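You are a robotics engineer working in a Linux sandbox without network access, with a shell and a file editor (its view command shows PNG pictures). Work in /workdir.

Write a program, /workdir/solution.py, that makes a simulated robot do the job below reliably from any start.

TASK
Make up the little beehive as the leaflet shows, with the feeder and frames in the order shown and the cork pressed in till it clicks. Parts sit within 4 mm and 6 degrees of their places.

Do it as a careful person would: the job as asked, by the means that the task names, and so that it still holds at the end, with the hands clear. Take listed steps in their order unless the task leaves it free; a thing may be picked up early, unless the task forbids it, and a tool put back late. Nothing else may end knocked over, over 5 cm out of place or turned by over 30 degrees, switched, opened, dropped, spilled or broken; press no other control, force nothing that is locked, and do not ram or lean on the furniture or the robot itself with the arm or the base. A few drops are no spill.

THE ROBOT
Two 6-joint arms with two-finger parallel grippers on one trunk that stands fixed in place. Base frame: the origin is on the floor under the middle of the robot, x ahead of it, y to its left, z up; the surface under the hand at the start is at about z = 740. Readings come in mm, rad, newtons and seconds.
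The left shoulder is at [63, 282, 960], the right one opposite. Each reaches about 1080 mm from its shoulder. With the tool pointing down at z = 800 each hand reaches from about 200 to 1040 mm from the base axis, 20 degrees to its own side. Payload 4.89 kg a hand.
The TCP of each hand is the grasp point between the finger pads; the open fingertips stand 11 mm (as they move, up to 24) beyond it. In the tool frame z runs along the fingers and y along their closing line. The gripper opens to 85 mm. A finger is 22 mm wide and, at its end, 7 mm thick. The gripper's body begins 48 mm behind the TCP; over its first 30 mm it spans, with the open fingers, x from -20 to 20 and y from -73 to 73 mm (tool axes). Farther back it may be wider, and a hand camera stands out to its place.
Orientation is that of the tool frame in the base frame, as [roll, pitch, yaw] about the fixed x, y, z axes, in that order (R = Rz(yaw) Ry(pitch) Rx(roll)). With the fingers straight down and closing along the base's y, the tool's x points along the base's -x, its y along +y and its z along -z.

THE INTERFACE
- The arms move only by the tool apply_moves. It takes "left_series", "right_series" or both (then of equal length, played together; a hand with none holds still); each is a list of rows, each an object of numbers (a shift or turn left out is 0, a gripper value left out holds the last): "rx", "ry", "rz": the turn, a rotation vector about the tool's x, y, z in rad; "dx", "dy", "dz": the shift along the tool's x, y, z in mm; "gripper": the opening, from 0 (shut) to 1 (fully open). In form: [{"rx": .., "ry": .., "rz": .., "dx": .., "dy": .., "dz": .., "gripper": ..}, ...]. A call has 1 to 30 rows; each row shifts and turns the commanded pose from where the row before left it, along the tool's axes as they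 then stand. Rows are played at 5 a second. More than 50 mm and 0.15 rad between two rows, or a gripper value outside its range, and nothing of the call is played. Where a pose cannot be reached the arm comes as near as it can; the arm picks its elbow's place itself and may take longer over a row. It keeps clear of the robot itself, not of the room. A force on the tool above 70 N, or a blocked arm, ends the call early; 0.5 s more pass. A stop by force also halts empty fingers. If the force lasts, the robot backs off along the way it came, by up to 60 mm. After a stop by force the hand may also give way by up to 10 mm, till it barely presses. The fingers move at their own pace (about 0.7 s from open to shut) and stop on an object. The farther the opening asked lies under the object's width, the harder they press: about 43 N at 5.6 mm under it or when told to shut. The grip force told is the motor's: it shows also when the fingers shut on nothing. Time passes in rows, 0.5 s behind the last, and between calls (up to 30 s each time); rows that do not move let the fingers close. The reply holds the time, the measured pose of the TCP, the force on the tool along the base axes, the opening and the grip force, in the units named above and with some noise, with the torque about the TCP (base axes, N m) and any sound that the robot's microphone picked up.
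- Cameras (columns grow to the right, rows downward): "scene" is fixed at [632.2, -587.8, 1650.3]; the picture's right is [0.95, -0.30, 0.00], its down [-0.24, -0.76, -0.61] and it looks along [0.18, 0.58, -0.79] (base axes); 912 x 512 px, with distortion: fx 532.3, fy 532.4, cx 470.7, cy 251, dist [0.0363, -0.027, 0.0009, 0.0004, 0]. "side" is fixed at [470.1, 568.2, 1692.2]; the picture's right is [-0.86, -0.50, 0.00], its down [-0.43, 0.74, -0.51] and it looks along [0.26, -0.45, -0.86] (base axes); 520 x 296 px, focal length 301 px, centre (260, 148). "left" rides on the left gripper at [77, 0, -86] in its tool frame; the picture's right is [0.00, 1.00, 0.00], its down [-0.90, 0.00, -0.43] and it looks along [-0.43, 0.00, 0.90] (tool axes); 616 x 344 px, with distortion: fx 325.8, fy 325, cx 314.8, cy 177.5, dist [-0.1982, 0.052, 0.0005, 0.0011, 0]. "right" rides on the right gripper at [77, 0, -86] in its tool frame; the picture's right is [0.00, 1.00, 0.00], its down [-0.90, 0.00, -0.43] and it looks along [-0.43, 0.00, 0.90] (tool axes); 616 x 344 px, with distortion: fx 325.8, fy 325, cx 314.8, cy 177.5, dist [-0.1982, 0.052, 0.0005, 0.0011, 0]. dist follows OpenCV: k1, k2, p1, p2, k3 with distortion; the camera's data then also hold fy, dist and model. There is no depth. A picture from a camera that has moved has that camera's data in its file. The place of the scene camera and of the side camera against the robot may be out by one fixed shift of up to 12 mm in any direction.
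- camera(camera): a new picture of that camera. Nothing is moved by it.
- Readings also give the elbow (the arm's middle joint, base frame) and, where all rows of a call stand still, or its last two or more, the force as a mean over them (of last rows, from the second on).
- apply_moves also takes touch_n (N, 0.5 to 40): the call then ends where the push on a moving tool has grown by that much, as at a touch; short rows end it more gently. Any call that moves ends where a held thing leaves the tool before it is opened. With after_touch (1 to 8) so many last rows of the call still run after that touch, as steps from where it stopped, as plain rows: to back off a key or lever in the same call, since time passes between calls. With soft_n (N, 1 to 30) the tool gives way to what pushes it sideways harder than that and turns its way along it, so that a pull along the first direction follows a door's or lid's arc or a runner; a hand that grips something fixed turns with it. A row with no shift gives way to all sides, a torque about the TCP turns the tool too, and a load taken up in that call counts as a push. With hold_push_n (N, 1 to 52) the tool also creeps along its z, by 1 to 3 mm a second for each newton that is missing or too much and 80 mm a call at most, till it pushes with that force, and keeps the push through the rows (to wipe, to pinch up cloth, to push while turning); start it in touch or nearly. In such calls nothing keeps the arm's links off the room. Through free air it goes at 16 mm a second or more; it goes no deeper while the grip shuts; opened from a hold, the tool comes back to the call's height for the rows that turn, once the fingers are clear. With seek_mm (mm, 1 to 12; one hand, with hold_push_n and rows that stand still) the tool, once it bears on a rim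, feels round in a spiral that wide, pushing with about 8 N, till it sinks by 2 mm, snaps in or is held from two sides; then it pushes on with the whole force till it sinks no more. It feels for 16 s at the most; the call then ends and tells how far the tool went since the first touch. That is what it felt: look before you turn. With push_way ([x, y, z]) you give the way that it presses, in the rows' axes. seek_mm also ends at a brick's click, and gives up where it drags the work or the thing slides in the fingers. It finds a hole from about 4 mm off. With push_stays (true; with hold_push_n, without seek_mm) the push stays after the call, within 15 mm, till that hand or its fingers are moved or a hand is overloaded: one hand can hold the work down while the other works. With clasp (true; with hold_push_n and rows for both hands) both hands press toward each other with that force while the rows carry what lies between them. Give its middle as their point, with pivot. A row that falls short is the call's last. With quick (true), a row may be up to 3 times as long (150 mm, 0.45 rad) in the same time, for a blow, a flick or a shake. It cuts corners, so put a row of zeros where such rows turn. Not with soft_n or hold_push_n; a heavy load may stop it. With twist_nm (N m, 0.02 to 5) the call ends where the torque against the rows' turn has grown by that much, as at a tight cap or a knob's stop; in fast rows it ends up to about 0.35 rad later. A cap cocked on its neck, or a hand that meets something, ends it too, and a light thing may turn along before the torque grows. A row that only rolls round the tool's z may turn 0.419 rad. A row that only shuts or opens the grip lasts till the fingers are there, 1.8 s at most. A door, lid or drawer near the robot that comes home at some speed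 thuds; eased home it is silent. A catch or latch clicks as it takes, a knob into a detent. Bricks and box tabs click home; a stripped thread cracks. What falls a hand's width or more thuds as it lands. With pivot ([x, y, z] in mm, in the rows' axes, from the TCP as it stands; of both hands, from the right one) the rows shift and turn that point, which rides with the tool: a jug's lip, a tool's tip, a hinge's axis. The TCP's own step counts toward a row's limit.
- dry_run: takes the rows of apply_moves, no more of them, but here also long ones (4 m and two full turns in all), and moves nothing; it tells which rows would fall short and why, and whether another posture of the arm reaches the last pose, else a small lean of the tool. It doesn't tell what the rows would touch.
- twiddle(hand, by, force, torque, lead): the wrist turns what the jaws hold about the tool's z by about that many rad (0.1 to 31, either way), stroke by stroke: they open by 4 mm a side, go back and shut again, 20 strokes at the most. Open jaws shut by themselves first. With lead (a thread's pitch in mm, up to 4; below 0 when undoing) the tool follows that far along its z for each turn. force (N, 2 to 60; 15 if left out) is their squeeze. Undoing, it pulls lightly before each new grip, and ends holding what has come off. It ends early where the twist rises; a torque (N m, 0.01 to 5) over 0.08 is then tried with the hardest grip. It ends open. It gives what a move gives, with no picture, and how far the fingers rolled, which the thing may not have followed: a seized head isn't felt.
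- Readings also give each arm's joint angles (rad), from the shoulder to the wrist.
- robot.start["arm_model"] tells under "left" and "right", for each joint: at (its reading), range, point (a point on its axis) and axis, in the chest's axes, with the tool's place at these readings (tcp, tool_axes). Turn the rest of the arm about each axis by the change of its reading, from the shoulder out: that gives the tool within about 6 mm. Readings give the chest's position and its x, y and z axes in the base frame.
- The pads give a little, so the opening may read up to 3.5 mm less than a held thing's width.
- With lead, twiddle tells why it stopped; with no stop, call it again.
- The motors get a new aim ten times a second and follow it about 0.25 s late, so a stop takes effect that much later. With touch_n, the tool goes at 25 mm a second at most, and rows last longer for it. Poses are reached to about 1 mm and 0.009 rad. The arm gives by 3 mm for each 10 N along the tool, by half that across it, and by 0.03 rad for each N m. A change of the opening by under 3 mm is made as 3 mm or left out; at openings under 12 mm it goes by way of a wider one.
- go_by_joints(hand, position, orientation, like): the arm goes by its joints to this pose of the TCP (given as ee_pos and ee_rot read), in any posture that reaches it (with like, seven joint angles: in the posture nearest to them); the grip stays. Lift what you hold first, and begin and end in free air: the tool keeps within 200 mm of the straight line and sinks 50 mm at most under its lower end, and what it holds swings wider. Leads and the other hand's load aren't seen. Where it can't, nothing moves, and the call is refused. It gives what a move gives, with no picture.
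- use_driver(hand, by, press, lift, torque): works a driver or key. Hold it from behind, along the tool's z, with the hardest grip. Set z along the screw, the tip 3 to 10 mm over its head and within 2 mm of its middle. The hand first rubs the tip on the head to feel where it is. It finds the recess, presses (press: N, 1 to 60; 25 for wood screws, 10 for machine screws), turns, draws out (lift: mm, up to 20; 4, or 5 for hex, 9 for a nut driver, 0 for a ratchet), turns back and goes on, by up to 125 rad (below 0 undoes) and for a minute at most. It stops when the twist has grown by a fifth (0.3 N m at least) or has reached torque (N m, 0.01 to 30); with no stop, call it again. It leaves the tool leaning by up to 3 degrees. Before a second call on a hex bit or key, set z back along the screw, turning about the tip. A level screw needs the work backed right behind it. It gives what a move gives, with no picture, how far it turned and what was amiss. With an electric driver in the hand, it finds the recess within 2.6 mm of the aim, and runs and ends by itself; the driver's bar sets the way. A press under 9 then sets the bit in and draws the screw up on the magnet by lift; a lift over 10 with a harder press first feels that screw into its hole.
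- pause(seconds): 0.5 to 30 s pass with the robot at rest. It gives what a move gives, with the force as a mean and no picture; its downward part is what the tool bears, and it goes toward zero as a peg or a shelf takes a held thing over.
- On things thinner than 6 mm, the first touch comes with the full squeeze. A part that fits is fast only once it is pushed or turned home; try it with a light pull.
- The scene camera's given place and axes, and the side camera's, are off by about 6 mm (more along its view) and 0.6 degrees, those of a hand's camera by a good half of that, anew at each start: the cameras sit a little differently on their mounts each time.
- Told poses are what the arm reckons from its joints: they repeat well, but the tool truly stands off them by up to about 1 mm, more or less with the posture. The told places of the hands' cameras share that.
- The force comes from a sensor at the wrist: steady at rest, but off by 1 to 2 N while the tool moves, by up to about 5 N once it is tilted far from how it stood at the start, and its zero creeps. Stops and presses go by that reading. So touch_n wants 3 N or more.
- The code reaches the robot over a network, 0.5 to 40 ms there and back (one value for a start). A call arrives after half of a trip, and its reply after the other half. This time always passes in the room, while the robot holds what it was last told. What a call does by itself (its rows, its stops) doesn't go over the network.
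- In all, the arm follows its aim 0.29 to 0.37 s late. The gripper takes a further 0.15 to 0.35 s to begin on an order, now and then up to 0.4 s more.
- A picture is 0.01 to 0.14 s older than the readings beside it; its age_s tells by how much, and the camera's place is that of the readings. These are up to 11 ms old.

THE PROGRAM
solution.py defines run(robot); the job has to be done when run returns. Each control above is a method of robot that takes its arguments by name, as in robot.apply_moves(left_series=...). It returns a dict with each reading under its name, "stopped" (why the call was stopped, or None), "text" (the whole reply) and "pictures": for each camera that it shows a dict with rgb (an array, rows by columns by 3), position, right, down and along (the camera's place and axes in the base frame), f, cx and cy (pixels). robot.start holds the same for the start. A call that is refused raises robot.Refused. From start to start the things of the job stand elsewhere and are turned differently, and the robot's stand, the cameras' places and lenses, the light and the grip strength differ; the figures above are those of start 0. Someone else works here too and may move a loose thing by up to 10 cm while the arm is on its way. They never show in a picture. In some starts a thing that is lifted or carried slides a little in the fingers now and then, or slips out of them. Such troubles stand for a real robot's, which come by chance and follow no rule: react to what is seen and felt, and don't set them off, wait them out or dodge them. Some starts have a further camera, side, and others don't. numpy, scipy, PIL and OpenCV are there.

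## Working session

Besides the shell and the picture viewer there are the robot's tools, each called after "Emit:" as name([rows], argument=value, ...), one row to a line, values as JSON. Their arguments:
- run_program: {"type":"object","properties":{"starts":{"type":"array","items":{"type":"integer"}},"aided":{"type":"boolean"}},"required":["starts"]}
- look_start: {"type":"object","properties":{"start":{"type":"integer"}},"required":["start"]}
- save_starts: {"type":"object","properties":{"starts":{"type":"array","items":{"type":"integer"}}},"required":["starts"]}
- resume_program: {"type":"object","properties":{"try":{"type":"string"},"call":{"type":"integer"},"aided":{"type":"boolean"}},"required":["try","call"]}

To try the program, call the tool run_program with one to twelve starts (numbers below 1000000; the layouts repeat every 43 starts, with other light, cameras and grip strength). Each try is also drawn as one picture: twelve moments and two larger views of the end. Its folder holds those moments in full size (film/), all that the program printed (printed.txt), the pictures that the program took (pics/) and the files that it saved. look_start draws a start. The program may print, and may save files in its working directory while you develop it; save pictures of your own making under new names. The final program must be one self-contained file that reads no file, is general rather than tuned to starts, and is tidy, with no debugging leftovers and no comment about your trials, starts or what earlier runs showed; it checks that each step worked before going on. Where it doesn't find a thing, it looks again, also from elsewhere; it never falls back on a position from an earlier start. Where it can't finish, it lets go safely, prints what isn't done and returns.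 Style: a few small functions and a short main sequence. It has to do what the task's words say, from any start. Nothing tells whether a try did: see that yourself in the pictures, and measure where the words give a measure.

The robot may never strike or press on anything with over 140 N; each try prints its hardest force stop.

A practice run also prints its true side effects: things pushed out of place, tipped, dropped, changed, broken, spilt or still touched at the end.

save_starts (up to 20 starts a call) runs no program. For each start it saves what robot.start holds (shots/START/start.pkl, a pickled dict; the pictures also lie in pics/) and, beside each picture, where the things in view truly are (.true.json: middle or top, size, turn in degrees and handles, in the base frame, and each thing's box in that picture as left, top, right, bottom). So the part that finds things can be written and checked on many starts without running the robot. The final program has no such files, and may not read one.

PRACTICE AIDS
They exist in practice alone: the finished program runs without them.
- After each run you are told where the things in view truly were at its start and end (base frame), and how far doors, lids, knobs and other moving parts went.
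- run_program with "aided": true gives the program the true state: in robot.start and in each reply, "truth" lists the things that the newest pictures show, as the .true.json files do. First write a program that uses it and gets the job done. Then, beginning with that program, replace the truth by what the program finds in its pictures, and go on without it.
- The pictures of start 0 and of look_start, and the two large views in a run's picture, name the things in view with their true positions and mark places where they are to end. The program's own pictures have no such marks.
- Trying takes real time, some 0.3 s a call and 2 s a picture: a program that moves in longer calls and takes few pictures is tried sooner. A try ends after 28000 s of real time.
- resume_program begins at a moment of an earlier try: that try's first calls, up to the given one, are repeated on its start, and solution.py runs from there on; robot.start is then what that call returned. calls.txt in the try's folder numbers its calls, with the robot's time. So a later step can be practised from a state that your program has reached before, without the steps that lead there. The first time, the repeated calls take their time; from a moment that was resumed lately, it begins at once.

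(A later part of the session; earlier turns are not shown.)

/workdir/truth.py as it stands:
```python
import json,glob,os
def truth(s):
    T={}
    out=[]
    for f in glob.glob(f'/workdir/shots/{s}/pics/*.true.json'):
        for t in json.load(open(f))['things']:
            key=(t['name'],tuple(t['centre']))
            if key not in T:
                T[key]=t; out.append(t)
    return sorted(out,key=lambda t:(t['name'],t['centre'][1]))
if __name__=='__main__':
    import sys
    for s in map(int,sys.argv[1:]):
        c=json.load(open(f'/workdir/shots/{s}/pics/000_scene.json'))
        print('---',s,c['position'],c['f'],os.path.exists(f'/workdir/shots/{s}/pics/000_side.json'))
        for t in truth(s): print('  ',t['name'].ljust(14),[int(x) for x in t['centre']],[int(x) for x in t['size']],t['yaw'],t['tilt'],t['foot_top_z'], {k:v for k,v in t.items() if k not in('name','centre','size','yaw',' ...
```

```bash
cd /workdir && cat src/f_space.py src/z_debug.py src/z_drop.py src/z_exp.py build.py ed.py rv.py; ls runs; ls runs/017*
```

```text
# ---------------------------------------------------------------- finding a part that has fallen

class Space:
    """The pictures laid into space: how unexplained edges run through each cell, and which of a shape's colours show there."""
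    PAIRS = np.array([(0, 0), (1, 1), (2, 2), (0, 1), (0, 2), (1, 2)]).T

    def __init__(self, shape, views, things, low, high):
        self.shape, self.low, self.colours, self.cell = shape, low, list(shape.solids), min(6, shape.radius / 5)
        grid = np.stack(np.meshgrid(*map(partial(np.arange, step=self.cell), low, high), indexing="ij"), -1)
        self.size, self.cells, coarse = np.array(grid.shape[:3]), grid.reshape(-1, 3), grid[1::3, 1::3, 1::3]
        total, weight = np.zeros((len(self.cells), 6 + len(self.colours)), np.float32), np.full((len(self.cells), 1), 1.5)
        for view in views:
            seen = np.zeros(coarse.shape[:3], bool)
            for sheet, points in zip(seen, coarse):
                sheet.flat[view.shows(points.reshape(-1, 3), things)] = True
            seen = np.flatnonzero(seen[np.ix_(*(np.minimum(np.arange(n) // 3, n // 3 - 1) for n in self.size))])
            total[seen] += self.traits(view.without(things), self.cells[seen])
            weight[seen] += 1
        self.runs, self.likes = np.float32(total[:, :6] / weight), np.exp((total[:, 6:] - 1.8) / weight)
        taken = np.pad(np.zeros(self.size - 2, bool), 1, constant_values=True).ravel()
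        for thing in things:
            near = np.flatnonzero(norm(self.cells - thing.middle, axis=1) < thing.shape.radius)
            for some in np.array_split(near, len(near) // 20000 + 1):
                taken[some] |= thing.shape.distance(apply(inv(thing.pose), self.cells[some])) < 1
        self.runs[taken], self.likes[taken] = 0, -4

    def traits(self, view, cells):
        """What one view says of the cells: a quadratic form that is high along an edge, and each colour's log likeness."""
        dy, dx = np.gradient(cv2.GaussianBlur(view.image, (0, 0), 0.8), axis=(0, 1))
        xx, yy, xy = (cv2.GaussianBlur(np.sum(a * b, 2), (0, 0), 1.5) for a, b in ((dx, dx), (dy, dy), (dx, dy)))
        scale = cv2.erode(view.free, np.ones((3, 3))) / (xx + yy + 0.005)
        likes = [likeness(view.image - view.lens.cast, colour, view.lens.doubt + 0.03) for colour in self.colours]
        maps = np.dstack([(yy - xx) * scale, -2 * xy * scale, *(np.log(cv2.blur(like, (5, 5)) + 0.03) for like in likes)])
        columns, rows = view.project(cells).round().astype(int).clip(0, np.array(maps.shape[1::-1]) - 1).T
        values, q, (i, j) = maps[rows, columns], apply(inv(view.pose), cells), self.PAIRS
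        u, v = (unit(view.pose[:3, k] - view.pose[:3, 2] * q[:, [k]] / q[:, [2]]) for k in (0, 1))
        return np.c_[values[:, [0]] * (u[:, i] * u[:, j] - v[:, i] * v[:, j])
                     + values[:, [1]] * (u[:, i] * v[:, j] + v[:, i] * u[:, j]), values[:, 2:]]

    def scores(self, turns, middles):
        """How well the shape's edges and colours are borne out at each of many poses."""
        def cells(points):
            places = (points - self.shape.middle) @ turns.transpose(0, 2, 1) + middles[:, None]
            index = ((places - self.low) / self.cell + 0.5).astype(int).clip(0, self.size - 1)
            return index @ (self.size[1] * self.size[2], self.size[2], 1)

        shape, (i, j) = self.shape, self.PAIRS
        edges, every = shape.edges[::len(shape.edges) // 70 + 1], len(shape.skin) // 30 + 1
        runs = np.float32(edges[:, 1] @ turns.transpose(0, 2, 1))
        lined = np.einsum("npk,npk,k->n", self.runs[cells(edges[:, 0])], runs[..., i] * runs[..., j], np.float32(1 + (i != j)))
        under = shape.skin[::every, 0] - 3 * shape.skin[::every, 1]
        return lined.clip(0) * self.likes[cells(under), [self.colours.index(c) for c in shape.colours[::every]]].mean(1)

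    def guesses(self, chance):
        """Many poses that each lay some edge of the shape along an edge in space."""
        def frames(runs):
            across = unit(np.cross(runs, chance.normal(size=runs.shape)))
            return np.stack([runs, across, np.cross(runs, across)], -1)

        like = self.likes.max(1).clip(0)
        top = np.argsort(-norm(self.runs, axis=1) * like)[:40000]
        strengths, runs = np.linalg.eigh(self.runs[top][:, [[0, 3, 4], [3, 1, 5], [4, 5, 2]]])
        odds = (strengths[:, 2] * like[top]) ** 2 + 1e-12
        for _ in range(20):
            k, edges = chance.choice(len(top), 10000, p=odds / odds.sum()), chance.choice(self.shape.edges, 10000)
            turns = frames(runs[k, :, 2] * chance.choice((-1, 1), (len(k), 1))) @ frames(edges[:, 1]).transpose(0, 2, 1)
            middles = self.cells[top[k]] - np.einsum("nij,nj->ni", turns, edges[:, 0] - self.shape.middle)
            yield turns, middles, self.scores(turns, middles)

    def search(self, count):
        """The likeliest poses of the shape, however it is turned."""
        chance = np.random.default_rng(0)
        turns, middles, scores = map(np.concatenate, zip(*self.guesses(chance)))
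        for keep, spread in ((3000, 10), (2000, 8), (1200, 6), (800, 4), (500, 3)):
            best = np.argsort(-scores)
            kinds = np.c_[middles / 30, 3 * abs(turns[:, 2]), turns[:, 2, 2]].round()[best]
            best = best[np.sort(np.unique(kinds, axis=0, return_index=True)[1])[:keep]]
            turns, middles, scores = turns[best], middles[best], scores[best]
            for _ in range(20):
                steps = spread * chance.normal(size=(2, len(best), 3)) * chance.random((2, len(best), 1))
                trial = Rotation.from_rotvec(1.3 * steps[0] / self.shape.radius).as_matrix() @ turns, middles + steps[1]
                tried = self.scores(*trial)
                up = tried > scores
                turns[up], middles[up], scores[up] = trial[0][up], trial[1][up], tried[up]
        found = []
        for k in np.argsort(-scores):
            T = pose(middles[k])
            T[:3, :3] = turns[k]
            if len(found) < count and all(norm(U[:3, 3] - T[:3, 3]) > 40 or U[:3, 2] @ T[:3, 2] < 0.85 for U in found):
                found.append(T)
        return [T @ pose(-self.shape.middle) for T in found]


# ================================================================ DEBUG TAIL
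import pickle, time, traceback
_L = open("log.txt", "w", buffering=1); _S = {"n": 0, "calls": 0, "truth": None, "t": 0, "views": [], "seen": {}, "t0": time.time()}
np.set_printoptions(suppress=True, linewidth=200)
def log(*a): print(f"[{_S['calls']} {_S['t']:.0f}s {time.time()-_S['t0']:.0f}r]", *a, file=_L)
def tw(T):
    x = untwist(T); return np.r_[x[:3], np.degrees(x[3:])].round(1)
_NAMES = {FLOOR: 'hive floor', BODY: 'hive body', CROWN: 'crown board', ROOF: 'hive roof', BAR: 'entrance bar', CORK: 'cork stopper', HONEY: 'honey frame', BROOD: 'brood frame', FEEDER: 'frame feeder', HOLDER: 'frame holder', LEAFLET: 'leaflet'}
_C = {FLOOR: (0, -16.75, 26), BODY: (0, 0, 57.5), CROWN: (0, 0, 11.5), ROOF: (0, 0, 42), BAR: (0, 0, 8), CORK: (0, 0, 13.3), HONEY: (0, 0, -48.5), BROOD: (0, 0, -48.5), FEEDER: (0, 0, -47.5), HOLDER: (0, 0, 53.5), LEAFLET: (0, 96, 132)}
def terr(th, T=None):
    T = th.pose if T is None else T
    if T is None: return "none"
    sh = th.shape if th.shape in _C else FLOOR; c = apply(T, _C[sh])
    ts = [t for t in _S["truth"] or [] if _NAMES[sh] in t["name"] and "centre" in t]
    if not ts: return f"at{c.round()} y{heading(T[:3,0]):.0f} t{angle(T[:3,2],UP):.0f}"
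    t = min(ts, key=lambda t: norm(c - t["centre"]))
    return f"err{(c - t['centre']).round(1)} y{(heading(T[:3,0]) - t['yaw'] + 90) % 180 - 90:.1f} t{angle(T[:3,2],UP):.1f}/{t['tilt']}"
class _Robot:
    def __init__(s, r): s.r = r; s.start = r.start; s.Refused = r.Refused
    def __getattr__(s, k):
        def f(**kw):
            r = getattr(s.r, k)(**kw); _S["calls"] += 1; _S["t"] = r.get("t", _S["t"])
            if k == "camera":
                _S["truth"] = [t for t in _S["truth"] or [] if (_S.get("lastk") == "camera" or _S.get("keep", False))] + (r.get("truth") or [])
            else:
                h = "left" if "left_series" in kw else "right"
                if r["stopped"] or r.get("heard"): log("  stop" if r["stopped"] else "  ", h, (r["stopped"] or "").replace("the force on the tool changed by as much as was asked; the commanded pose now lies on the row's line, as far along as the tool got", "touch").replace("stopped in ", "").replace(f"({h} hand)", "")[:150], "HEARD " + str(r["heard"]) if r.get("heard") else "", r[h + "_ee_pos"], r[h + "_ft_force"], r[h + "_opening"])
            _S["lastk"] = k
            return r
        return f
_vinit = View.__init__
def _vi(s, picture, lens, tool, opening):
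    _vinit(s, picture, lens, tool, opening); s.n = _S["n"]; _S["n"] += 1
    b = _S["bench"]
    _S["views"].append(dict(n=s.n, call=_S["calls"], pic={**picture, "rgb": cv2.imencode(".jpg", picture["rgb"], [1, 96])[1]}, hand=[h for h in SIDE if b.hands[h].lens is lens][0], tool=tool, opening=opening, truth=_S["truth"],
        lens=(lens.mount, lens.cast, lens.doubt), things=[(t.name, t.pose, t.hold) for t in b.things], built=list(_S.setdefault("built", []))))
View.__init__ = _vi
def _wrap(owner, name, after=None, before=None):
    f = getattr(owner, name) if owner else globals()[name]
    def g(*a, **k):
        if before: before(*a, **k)
        r = f(*a, **k)
        if after: after(r, *a, **k)
        return r
    setattr(owner, name, g) if owner else globals().__setitem__(name, g)
_wrap(Bench, "__init__", lambda r, b, robot: _S.__setitem__("bench", b))
_wrap(Hive, "add", lambda r, h, p: (_S["built"].append((p.name, h.seats[p.shape])), log("ADDED", p.name, tw(h.seats[p.shape]))))
for _n in ("best_fit", "resting_fit", "stance_fit"): _wrap(None, _n, lambda r, th, *a, **k: _S.__setitem__("score", r[0]))
_wrap(None, "spot", lambda r, th, *a: log(" spot", th.name, round(r[0], 2), terr(th, r[1]) if r[1] is not None else None))
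_wrap(Bench, "survey", lambda r, b: (_S.__setitem__("keep", False), log("surveyed", [(t.name, terr(t)) for t in b.things[:2]], [tw(h.lens.mount) for h in b.hands.values()])), lambda b: (_S.update(keep=True, truth=[]), log("SURVEY")))
_wrap(None, "refind", lambda r, th, v, *a: log(" refind", th.name, [x.n for x in v], round(_S["score"], 2), "moved", round(r, 1), terr(th)))
_wrap(None, "study_load", lambda r, h, v, *a: log(" load", [x.n for x in v], round(_S["score"], 2), "d", tw(inv(h.load.hold) @ _S["hold"]), terr(h.load), "w", h.opening), lambda h, v, *a: _S.__setitem__("hold", h.load.hold))
_wrap(None, "approach", None, lambda b, h, j: log("PICK", j.part.name, h.name, "final" if j.final else "aside" if j.grasp.width else "drag", "rough" * j.grasp.rough, "cost", round(j.cost, 1), "lean", round(angle((j.part.pose @ j.grasp.hold)[:3, 2], -UP)), "hold", tw(j.grasp.hold), "lift", j.source.lift.round()))
_wrap(None, "touch_down", lambda r, h, T, z: log(" down", tw(inv(T) @ h.load.pose)))
_wrap(None, "verify", lambda r, b, h, s, p: log("VERIFY", p.name, r, round(_S["score"], 2), min((tw(inv(g) @ p.pose) for g in s.goals(b.hive)), key=lambda x: abs(x[5])), terr(p)))
_wrap(None, "post", lambda r, b, h: log(" post", r, b.partner(h).pose[:3, 3].round()))
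_wrap(Bench, "inspect", lambda r, b, p: log(" inspect", p.name, [v.n for v in r[1]], round(r[0], 2), terr(p), "up", p.pose[2, :3].round(2)))
_wrap(Bench, "hunt", lambda r, b, p, *a: log(" hunted", p.name, p.middle.round(), terr(p)), lambda b, p, *a: log("HUNT", p.name, p.middle.round(), "views from", _S["n"]))
_wrap(None, "carry", lambda r, b, h, *a: log(" site", apply(r[0].pose, r[0].shape.middle).round(), "up", r[0].pose[2, :3].round(1)))
def _stuck(s, m): pickle.dump(_S["views"], open("views.pkl", "wb")); _stuck2(s, m)
def _stuck2(s, m): Exception.__init__(s, m); log("STUCK", m, "score", round(_S.get("score", 0), 2), "in", [f.name for f in traceback.extract_stack()[-9:-2] if f.name not in ("g", "check")][-4:]); _S.setdefault("stucks", []).append(str(m)); assert len(_S["stucks"]) < _S.get("most", 12), "ABORT"
Stuck.__init__ = _stuck
_run = run
def run(robot):
    try: _run(_Robot(robot))
    except Exception: log(traceback.format_exc()); print(traceback.format_exc()[-(30 if "ABORT" in traceback.format_exc() else 500):])
    finally:
        pickle.dump(_S["views"], open("views.pkl", "wb")); log("END")
        print("built", len(_S.get("built", [])), "views", _S["n"], "stucks", len(_S.get("stucks", [])), [s[-22:] for s in _S.get("stucks", [])[:5]])


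# injected slip-outs: the first carry of each chosen part ends with the fingers opening
_S["most"] = 45; _rng = np.random.default_rng(); _dropped = []
_move = Hand.move
def _mv(s, stops, step=32, **o):
    if s.load and step == 24 and s.load not in _dropped and s.load.name in _DROP:
        _dropped.append(s.load)
        poses = [s.pose, *through(s.name, [s.pose, *stops], step, s.load)]
        rows = [dict(zip(("dx", "dy", "dz", "rx", "ry", "rz"), untwist(inv(A) @ B).tolist())) for A, B in zip(poses, poses[1:])]
        k = int(_rng.integers(min(2, len(rows) - 1), len(rows))); rows = rows[:k + 1]
        rows[max(0, k - 2)]["gripper"] = min(1, (s.opening + 10) / 85)
        s.play(rows + [{}] * 2); log("INJECT", s.load.name, k, len(poses), s.load.middle.round())
        s.move([shifted(s.pose, 12 * UP)], 10); s.play([{"gripper": 0}], touch_n=5) if 0 else None
        s.load.hold = s.load = None
        return False
    return _move(s, stops, step, **o)
Hand.move = _mv
_DROP = [s.name for s in STEPS]
_do = do_step
def do_step(bench, step):
    n = len(_S.get("stucks", [])); _S["most"] = n + 7
    try: _do(bench, step)
    except (Stuck, AssertionError) as e:
        log("GAVE UP", step.name, e); print("gave up", step.name); _S["most"] = 999; recover(bench)
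        if step.shape in (BODY, CROWN): raise AssertionError("ABORT")


def _run(robot):
    bench = Bench(robot); bench.survey()
    for shape, point, push, lean in ((FEEDER, None, 6, 0), (FEEDER, None, 12, 35), (CROWN, (60, 0, 6), 12, 20), (CORK, (0, 0, 26.5), 5, 0), (CORK, (0, 0, 26.5), 5, 30)):
        part = [p for p in bench.loose if p.shape is shape][0]
        hand = bench.take("left" if part.middle[1] > 0 else "right"); hand.open(0)
        top = apply(part.pose, point) if point else apply(part.pose, (0, 0, -60)) + 11 * UP
        away = heading(top - arm_base(hand.name))
        T = tool_pose(top, away + 180 * (lean > 0) * 0, apply(pose(ry=-lean, rz=away), -UP)) @ pose((0, 0, -fingertip(0)))
        T = shifted(T, (top[2] - lowest(gripper(0), T)) * UP)
        ways = [apply(pose(rz=a), (50, 0, 0)) for a in range(0, 360, 30)]
        way = max(ways, key=lambda w: min(min(gap(shape, shifted(part.pose, k * w), bench.others(part)), room(hand.name, shifted(T, k * w + 2 * UP), 0, bench.others(part))) + 9 * (1 - k) - .01 * w[0] for k in (.3, .6, 1)))
        if not hand.go(shifted(T, 15 * UP), bench.things): log("no way"); continue
        hand.move([shifted(T, -6 * UP)], 2, touch_n=3); p0 = hand.pose[:3, 3]; c0 = part.middle
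        hand.move([shifted(hand.pose, way)], 4, hold_push_n=push, push_way=(-hand.pose[2, :3]).tolist())
        log("DRAG", part.name, push, lean, way.round(), (hand.pose[:3, 3] - p0).round(), hand.reply[hand.name + "_ft_force"], hand.reply["text"][:200])
        hand.move([shifted(hand.pose, 150 * UP - (60, 0, 0))], 10)
        v = hand.view(part.middle, 300, 0, bench.things)
        with suppress(Stuck): refind(part, v, bench.others(part))
        log("  moved", (part.middle - c0).round(), terr(part))
    recover(bench)
import sys,glob
fs=sorted(glob.glob('/workdir/src/[a-y]_*.py'))+[f'/workdir/src/z_{a}.py' for a in sys.argv[1:]]
open('/workdir/solution.py','w').write(''.join(open(f).read() for f in fs))
def sub(p,*pairs):
    p='/workdir/src/'+p; s=open(p).read()
    for a,b in pairs:
        assert a in s,(p,a)
        s=s.replace(a,b)
    open(p,'w').write(s)
def between(p,a,b,new):
    "replace from a up to (not including) b; b=None: to the end"
    p='/workdir/src/'+p; s=open(p).read(); i=s.index(a); j=s.index(b,i+1) if b else len(s)
    open(p,'w').write(s[:i]+new+s[j:])
# rv.py RUNDIR scale cols n... : montage of recorded views with believed poses (state just before the view was used; 'a' suffix = state at next view)
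from dev import *
SHN={'hive':FLOOR,'holder':HOLDER,'leaflet':LEAFLET,**{s.name:s.shape for s in STEPS}}
def runviews(run):
    return pickle.load(open(glob.glob(f'/workdir/runs/{run}*/views.pkl')[0],'rb'))
def mkview(d):
    l=Lens(); l.mount,l.cast,l.doubt=d['lens']; pic={**d['pic'],'rgb':cv2.imdecode(d['pic']['rgb'],1)}
    v=View(pic,l,d['tool'],d['opening']); v.hand=d['hand']; return v
_H={}
def mkthings(d):
    out=[]
    for n,T,hold in d['things']:
        if n=='hive':
            k=tuple((m,U.tobytes()) for m,U in d['built'])
            if k not in _H:
                h=Hive(); h.pose=np.eye(4)
                for m,U in d['built']: h.add(Thing(m,SHN[m],U))
                _H[k]=h
            t=copy(_H[k]); t.pose=T
        else:
            t=Thing(n,SHN[n],T); t.hold=hold
            if hold is not None: t.leeway=SLID
        out.append(t)
    return out
if __name__=='__main__':
    D=runviews(sys.argv[1]); sc=float(sys.argv[2]); ims=[]
    for a in sys.argv[4:]:
        n=int(a.rstrip('ar')); d=D[n]; e=D[min(n+1,len(D)-1)] if 'a' in a else d
        th=mkthings(e)
        for t in th:
            if t.hold is not None and e['hand']==d['hand']: t.pose=d['tool']@inv(t.hold)
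        im=draw(mkview(d),[] if 'r' in a else th,sc,'r' not in a); cv2.putText(im,f"{a} {d['hand']}",(5,20),0,.7,(0,255,255),2); ims.append(im)
    montage(ims,int(sys.argv[3]))
002_start1
005_start0
006_start18
007_start18
008_start18
009_start0
009_start12
009_start19
009_start2
009_start26
009_start27
009_start36
009_start38
009_start41
009_start5
009_start60
009_start9
010_start18
011_start18
012_start14
012_start18
012_start3
013_start2
013_start4
013_start6
013_start7
014_start6
014_start9
015_start3
015_start7
016_start35
016_start36
017_start43
017_start70
017_start81
017_start91
runs/017_start43:
calls.txt
film
film.png
log.txt
pics
printed.txt
solution.py
views.pkl

runs/017_start70:
calls.txt
film
film.png
log.txt
pics
printed.txt
solution.py
views.pkl

runs/017_start81:
calls.txt
film
film.png
log.txt
pics
printed.txt
solution.py
views.pkl

runs/017_start91:
calls.txt
film
film.png
log.txt
pics
printed.txt
solution.py
views.pkl
```

```bash
cd /workdir && cat dev.py | head -80; grep -n "PICK cork" -A60 runs/017_start91/log.txt | cut -c1-220 | tail -90
```

```text
import pickle,sys,glob,time
for _f in sorted(glob.glob('/workdir/src/[a-y]_*.py')): exec(compile(open(_f).read(),_f,'exec'))
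SH={'hive floor':(FLOOR,(0,-16.75,26)),'hive body':(BODY,(0,0,57.5)),'crown board':(CROWN,(0,0,11.5)),'hive roof':(ROOF,(0,0,42)),'entrance bar':(BAR,(0,0,8)),'cork stopper':(CORK,(0,0,13.3)),'honey frame':(HONEY,(0,0,-48.5)),'brood frame':(BROOD,(0,0,-48.5)),'frame feeder':(FEEDER,(0,0,-47.5)),'frame holder':(HOLDER,(0,0,53.5)),'hive leaflet':(LEAFLET,(0,96,132))}
RUN9=(0,2,5,9,12,19,26,27,36,38,41,60)
def true_things(truth):
    truth=[dict(t,name='hive leaflet') if 'leaflet' in t['name'] else t for t in truth]
    out=[]
    for t in truth:
        if t['name'] in SH:
            s,c=SH[t['name']]; T=pose(t['centre'],rz=t['yaw'])@pose(-np.array(c))
            if ('frame' not in t['name'] or 'holder' in t['name']) and abs(T[2,3]-740)<3: T[2,3]=740
            th=Thing(t['name'],s,T); th.t=t; out.append(th)
    return out
def load9(s):
    D=pickle.load(open(f'/workdir/runs/009_start{s}/views.pkl','rb'))
    lens={h:Lens() for h in SIDE}
    V=[View(d['pic'],lens[d['hand']],d['tool'],d['opening']) for d in D]
    for v,d in zip(V,D): v.rgb=d['pic']['rgb']; v.hand=d['hand']
    return V,lens,list({(t['name'],tuple(t['centre'])):t for d in D for t in d['truth']}.values())
def draw(view,things,sc=2,mask=True):
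    rgb=np.clip(np.exp(view.image)-25,0,255).astype(np.uint8)
    im=cv2.resize(rgb[:,:,::-1],None,fx=sc,fy=sc,interpolation=cv2.INTER_CUBIC)
    things=[t for t in things if t.pose is not None]
    for th in things:
        e=th.shape.seen_edges(apply(inv(th.pose),view.pose[:3,3])); P=apply(th.pose,e[:,0])
        P=P[view.shows(P,[o for o in things if o is not th])]
        for u in view.project(P): cv2.circle(im,tuple(((u+.5)*sc-.5).round().astype(int).tolist()),1 if sc>1.2 else 0,(255,0,255),-1)
    if mask:
        c,_=cv2.findContours(cv2.resize((view.free<.5).astype(np.uint8),None,fx=sc,fy=sc),cv2.RETR_LIST,cv2.CHAIN_APPROX_SIMPLE); cv2.drawContours(im,c,-1,(0,255,0),1)
    return im
def montage(ims,cols,path='/workdir/pics/a.png'):
    ims=list(ims)
    while len(ims)%cols: ims.append(ims[0]*0)
    cv2.imwrite(path,np.vstack([np.hstack(ims[k:k+cols]) for k in range(0,len(ims),cols)]))
def tw(T):
    x=untwist(T); return np.r_[x[:3],np.degrees(x[3:])].round(2)
np.set_printoptions(suppress=True,linewidth=200)
def load9c(s):
    V,lens,tr=load9(s); cal,ps=pickle.load(open('/workdir/cal9.pkl','rb'))[s]
    for h in lens: lens[h].mount=cal[h]
    th=true_things(tr)
    for t in th:
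        for n,T in ps:
            if n==t.name: t.pose=T
    return V,lens,th
from truth import truth
def layout(s):
    tr=truth(s)
    if not any(t['name']=='frame holder' for t in tr):
        b=[t for t in tr if t['name']=='brood frame']; c=np.mean([t['centre'] for t in b],0)
        tr.append(dict(name='frame holder',centre=[c[0],c[1],793.5],yaw=b[0]['yaw'],tilt=0))
    th=true_things(tr)
    for t in th:
        if t.t['tilt']:
            c=[pose(t.t['centre'],ry=sg*t.t['tilt'],rz=t.t['yaw']+k)@pose(-t.shape.middle) for k in(0,180) for sg in(1,)] if t.t['tilt']>45 else [pose(t.t['centre'],rx=sg*t.t['tilt'],rz=t.t['yaw'])@pose(-t.shape.middle) for sg in(1,-1)]
            t.alt=c; t.pose=max(c,key=lambda T:gap(t.shape,T,[o for o in th if o is not t]))
    return th
COL={'pine':(120,190,230),'steel':(160,160,160),'red':(40,40,220),'green':(90,160,60),'white':(240,240,240),'grey':(170,170,170),'brown':(40,70,110),'yellow':(40,220,240),'comb':(40,140,160),'cork':(70,130,190),'black':(30,30,30)}
def topview(things,centre,half=260,sc=1.15,label=''):
    n=int(2*half*sc); im=np.full((n,n,3),70,np.uint8); px=lambda P:np.c_[(centre[1]+half-P[:,1])*sc,(centre[0]+half-P[:,0])*sc].astype(np.int32)
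    S=[(apply(t.pose,s),c) for t in things for c,g in t.shape.solids.items() for s in g]
    for P,c in sorted(S,key=lambda x:x[0][:,2].max()):
        h=cv2.convexHull(px(P)); 
        if c!='black': cv2.fillConvexPoly(im,h,COL[c])
        cv2.polylines(im,[h],True,(255,0,255) if c=='black' else (0,0,0),1)
    cv2.putText(im,label,(5,22),0,.8,(0,255,255),2); return im
165:[326 757s 1296r] PICK cork right final  cost 1.3 lean 0 hold [  -0.    -0.    37.9 -109.6  142.8    0. ] lift [ 0.  0. 24.]
166-[329 765s 1304r]  refind cork [99] 0.68 moved 0.4 err[ 0.3 -0.2  0.3] y-75.6 t0.0/0
167-[331 772s 1311r]  refind cork [100] 0.66 moved 0.2 err[ 0.5 -0.1  0.3] y-75.6 t0.0/0
168-[338 782s 1326r]  load [101] 0 d [-0.4 -0.  -0.   0.  -0.   0.1] err[ 0.3 -0.   0.4] y-75.7 t0.0/0 w 32.0
169-[339 788s 1335r]  site [713. -21. 918.] up [ 0. -0.  1.]
170-[340 788s 1336r]  load [102] 0 d [ 0.3 -0.5 -0.  -0.  -0.  -0.3] err[1.  0.2 0.6] y-74.7 t0.5/1 w 32.0
171-[340 788s 1337r]  refind hive [102] 0.66 moved 0.4 err[ 1.9 -0.5  0.2] y-0.6 t0.1/0
172-[342 790s 1341r]  load [103] 0 d [-0.4 -0.1 -0.  -0.  -0.   0.2] err[0.5 0.3 0.8] y-74.9 t0.2/0 w 32.0
173-[342 790s 1342r]  refind hive [103] 0.59 moved 0.7 err[ 1.1 -0.4  0.2] y-0.6 t0.1/0
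174-[346 796s 1353r]   stop right row 7 : touch  [712.5, -21.1, 951.4] [-0.1, -0.5, -0.8] 32.0
175-[346 796s 1353r]  down [ 0.4 -0.5  8.7 -0.   0.3 -0.1]
176-[347 796s 1354r]  load [104] 0 d [-0.2  0.6 -0.  -0.  -0.   0. ] err[ 0.6 -0.2  0.2] y-74.9 t0.2/0 w 32.0
177-[347 796s 1355r]  refind hive [104] 0.63 moved 0.8 err[ 0.8 -1.1  0.2] y-0.6 t0.1/0
178-[349 804s 1369r]  post True [ 615.  203. 1152.]
179-[351 804s 1371r]  load [105, 106] 0 d [ 0.4 -0.7  0.  -0.   0.  -0.2] err[0.7 0.4 0.3] y-74.7 t0.4/0 w 32.0
180-[351 804s 1372r]  refind hive [105, 106] 0.69 moved 0.4 err[ 0.8 -0.7  0.2] y-0.7 t0.0/0
181-[355 811s 1385r]   stop right row 8 : touch  [711.4, -20.8, 951.3] [0.0, 0.6, 0.7] 32.0
182-[355 811s 1385r]  down [-0.5  0.4  8.6  0.1  0.3 -0.3]
183-[357 811s 1386r]  load [107, 108] 0 d [-0.1  0.2 -0.   0.  -0.   0. ] err[-0.   0.2  0.1] y-75.2 t0.3/0 w 32.0
184-[357 811s 1387r]  refind hive [107, 108] 0.66 moved 0.4 err[ 0.4 -0.6  0.2] y-0.7 t0.1/0
185-[360 814s 1393r]  load [109, 110] 0 d [ 0.1  0.1 -0.   0.   0.   0. ] err[0.7 0.4 0.1] y-74.7 t0.5/1 w 32.0
186-[360 814s 1394r]  refind hive [109, 110] 0.7 moved 0.1 err[ 0.3 -0.6  0.2] y-0.7 t0.1/0
187-[364 822s 1407r]   stop right row 7 : touch  [710.9, -21.8, 951.0] [-0.3, 0.0, -0.2] 32.0
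188-[364 822s 1407r]  down [ 0.6 -0.1  8.3  0.1  0.  -0.3]
189-[366 822s 1409r]  load [111, 112] 0 d [ 0.  -0.3 -0.   0.  -0.  -0.1] err[ 0.8  0.4 -0.2] y-75.0 t0.1/0 w 32.0
190-[366 822s 1410r]  refind hive [111, 112] 0.65 moved 0.8 err[-0.1 -1.2  0.2] y-0.7 t0.1/0
191-[369 825s 1416r]  load [113, 114] 0 d [-0.2  0.3 -0.   0.   0.   0. ] err[ 0.5 -0.1  0.3] y-75.0 t0.1/0 w 32.0
192-[369 825s 1417r]  refind hive [113, 114] 0.67 moved 0.3 err[-0.3 -1.1  0.2] y-0.7 t0.1/0
193-[373 832s 1429r]   stop right row 7 : touch  [711.2, -20.8, 952.0] [0.3, -0.7, 0.7] 32.0
194-[373 832s 1429r]  down [-0.9 -0.   9.3  0.   0.  -0.2]
195-[375 832s 1430r]  load [115, 116] 0 d [ 0.1 -0.1  0.   0.   0.  -0.1] err[ 0.9  0.3 -0.2] y-75.0 t0.0/0 w 32.0
196-[375 832s 1432r]  refind hive [115, 116] 0.66 moved 0.1 err[-0.3 -1.   0.2] y-0.7 t0.1/0
197-[378 835s 1439r]  load [117, 118] 0 d [ 0.  -0.1  0.  -0.  -0.  -0. ] err[ 0.4 -0.   0.1] y-74.4 t0.5/0 w 32.0
198-[378 835s 1441r]  refind hive [117, 118] 0.69 moved 0.2 err[-0.2 -0.9  0.2] y-0.7 t0.1/0
199-[380 840s 1448r]   stop right row 6 : touch  [709.6, -23.4, 952.7] [-0.2, -0.1, 0.5] 32.0
200-[380 840s 1448r]  down [ 0.5 -0.3 10.   0.  -0.1 -0.1]
201-[382 840s 1449r]  load [119, 120] 0 d [ 0.1 -0.2  0.   0.  -0.   0. ] err[ 0.7 -0.1  0.5] y-75.0 t0.1/0 w 32.0
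202-[382 840s 1451r]  refind hive [119, 120] 0.63 moved 1.1 err[-0.7 -1.9  0.2] y-0.7 t0.1/0
203-[385 843s 1457r]  load [121, 122] 0 d [-0.2  0.4 -0.   0.  -0.   0. ] err[0.4 0.5 0.3] y-75.0 t0.3/0 w 32.0
204-[385 843s 1458r]  refind hive [121, 122] 0.66 moved 0.2 err[-0.8 -1.7  0.2] y-0.6 t0.1/0
205-[388 849s 1470r]   stop right row 7 : touch  [709.1, -22.2, 951.7] [0.7, 0.2, -0.2] 32.0
206-[388 849s 1470r]  down [-0.1 -0.6  8.9  0.1 -0.1 -0.2]
207-[390 849s 1471r]  load [123, 124] 0 d [ 0.1  0.  -0.  -0.  -0.  -0.1] err[ 0.8 -0.2  0.5] y-74.9 t0.1/0 w 32.0
208-[390 849s 1472r]  refind hive [123, 124] 0.63 moved 0.7 err[-1.5 -1.6  0.2] y-0.7 t0.1/0
209-[393 852s 1478r]  load [125, 126] 0 d [ 0.1 -0.   0.  -0.   0.   0.1] err[ 0.7 -0.4  0.5] y-74.9 t0.5/1 w 32.0
210-[393 852s 1479r]  refind hive [125, 126] 0.65 moved 0.1 err[-1.5 -1.6  0.2] y-0.6 t0.1/0
211-[397 860s 1495r]   stop right row 10 : touch  [710.3, -23.1, 945.0] [-0.3, 0.2, 0.8] 32.0
212-[397 860s 1495r]  down [ 0.1 -0.   2.2 -0.1 -0.2 -0.2]
213-[399 860s 1497r]  load [127, 128] 0 d [-0.1  0.4 -0.  -0.  -0.  -0.1] err[-0.2 -0.3 -0.2] y-74.9 t0.3/0 w 32.0
214-[399 860s 1498r]  refind hive [127, 128] 0.62 moved 0.9 err[-0.8 -2.3  0.2] y-0.6 t0.1/0
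215-[405 876s 1525r]   stop right row 11 : touch  [710.4, -23.3, 957.4] [0.3, 0.0, 1.7] 0.0
216-[406 878s 1534r]    right  HEARD snap [710.4, -23.0, 956.0] [-2.5, -2.1, 19.6] 0.0
217-[412 894s 1562r]  refind hive [129, 130] 0.8 moved 0.4 err[-2.2 -2.3  0.2] y-0.6 t0.1/0
218-[412 894s 1563r] VERIFY cork True 0.72 [ 0.4 -0.4  0.   0.   0.  -0.4] err[-0.3  0.1 -0.4] y-75.1 t0.1/0
219-[412 894s 1564r] ADDED cork [  0.6   0.4 165.   -0.   -0.  149.5]
220-[412 894s 1564r] PICK roof right final  cost 0.5 lean 0 hold [ -0.    0.   91.3   0.  180.    0. ] lift [ 0.  0. 24.]
221-[415 902s 1576r]  refind roof [131] 0.79 moved 0.8 err[-0.4  0.4  0. ] y0.2 t0.0/0
222-[417 909s 1584r]  refind roof [132] 0.79 moved 0.2 err[-0.1  0.5  0. ] y0.3 t0.0/0
223-[424 919s 1601r]  load [133] 0.93 d [ 0.  -0.   0.  -0.  -0.  -0.1] err[-0.   0.8 -0.3] y0.4 t0.0/0 w 18.0
224-[425 926s 1614r]  site [710. -22. 928.] up [-0. -0.  1.]
225-[426 930s 1625r]  post True [ 613.  202. 1160.]
```

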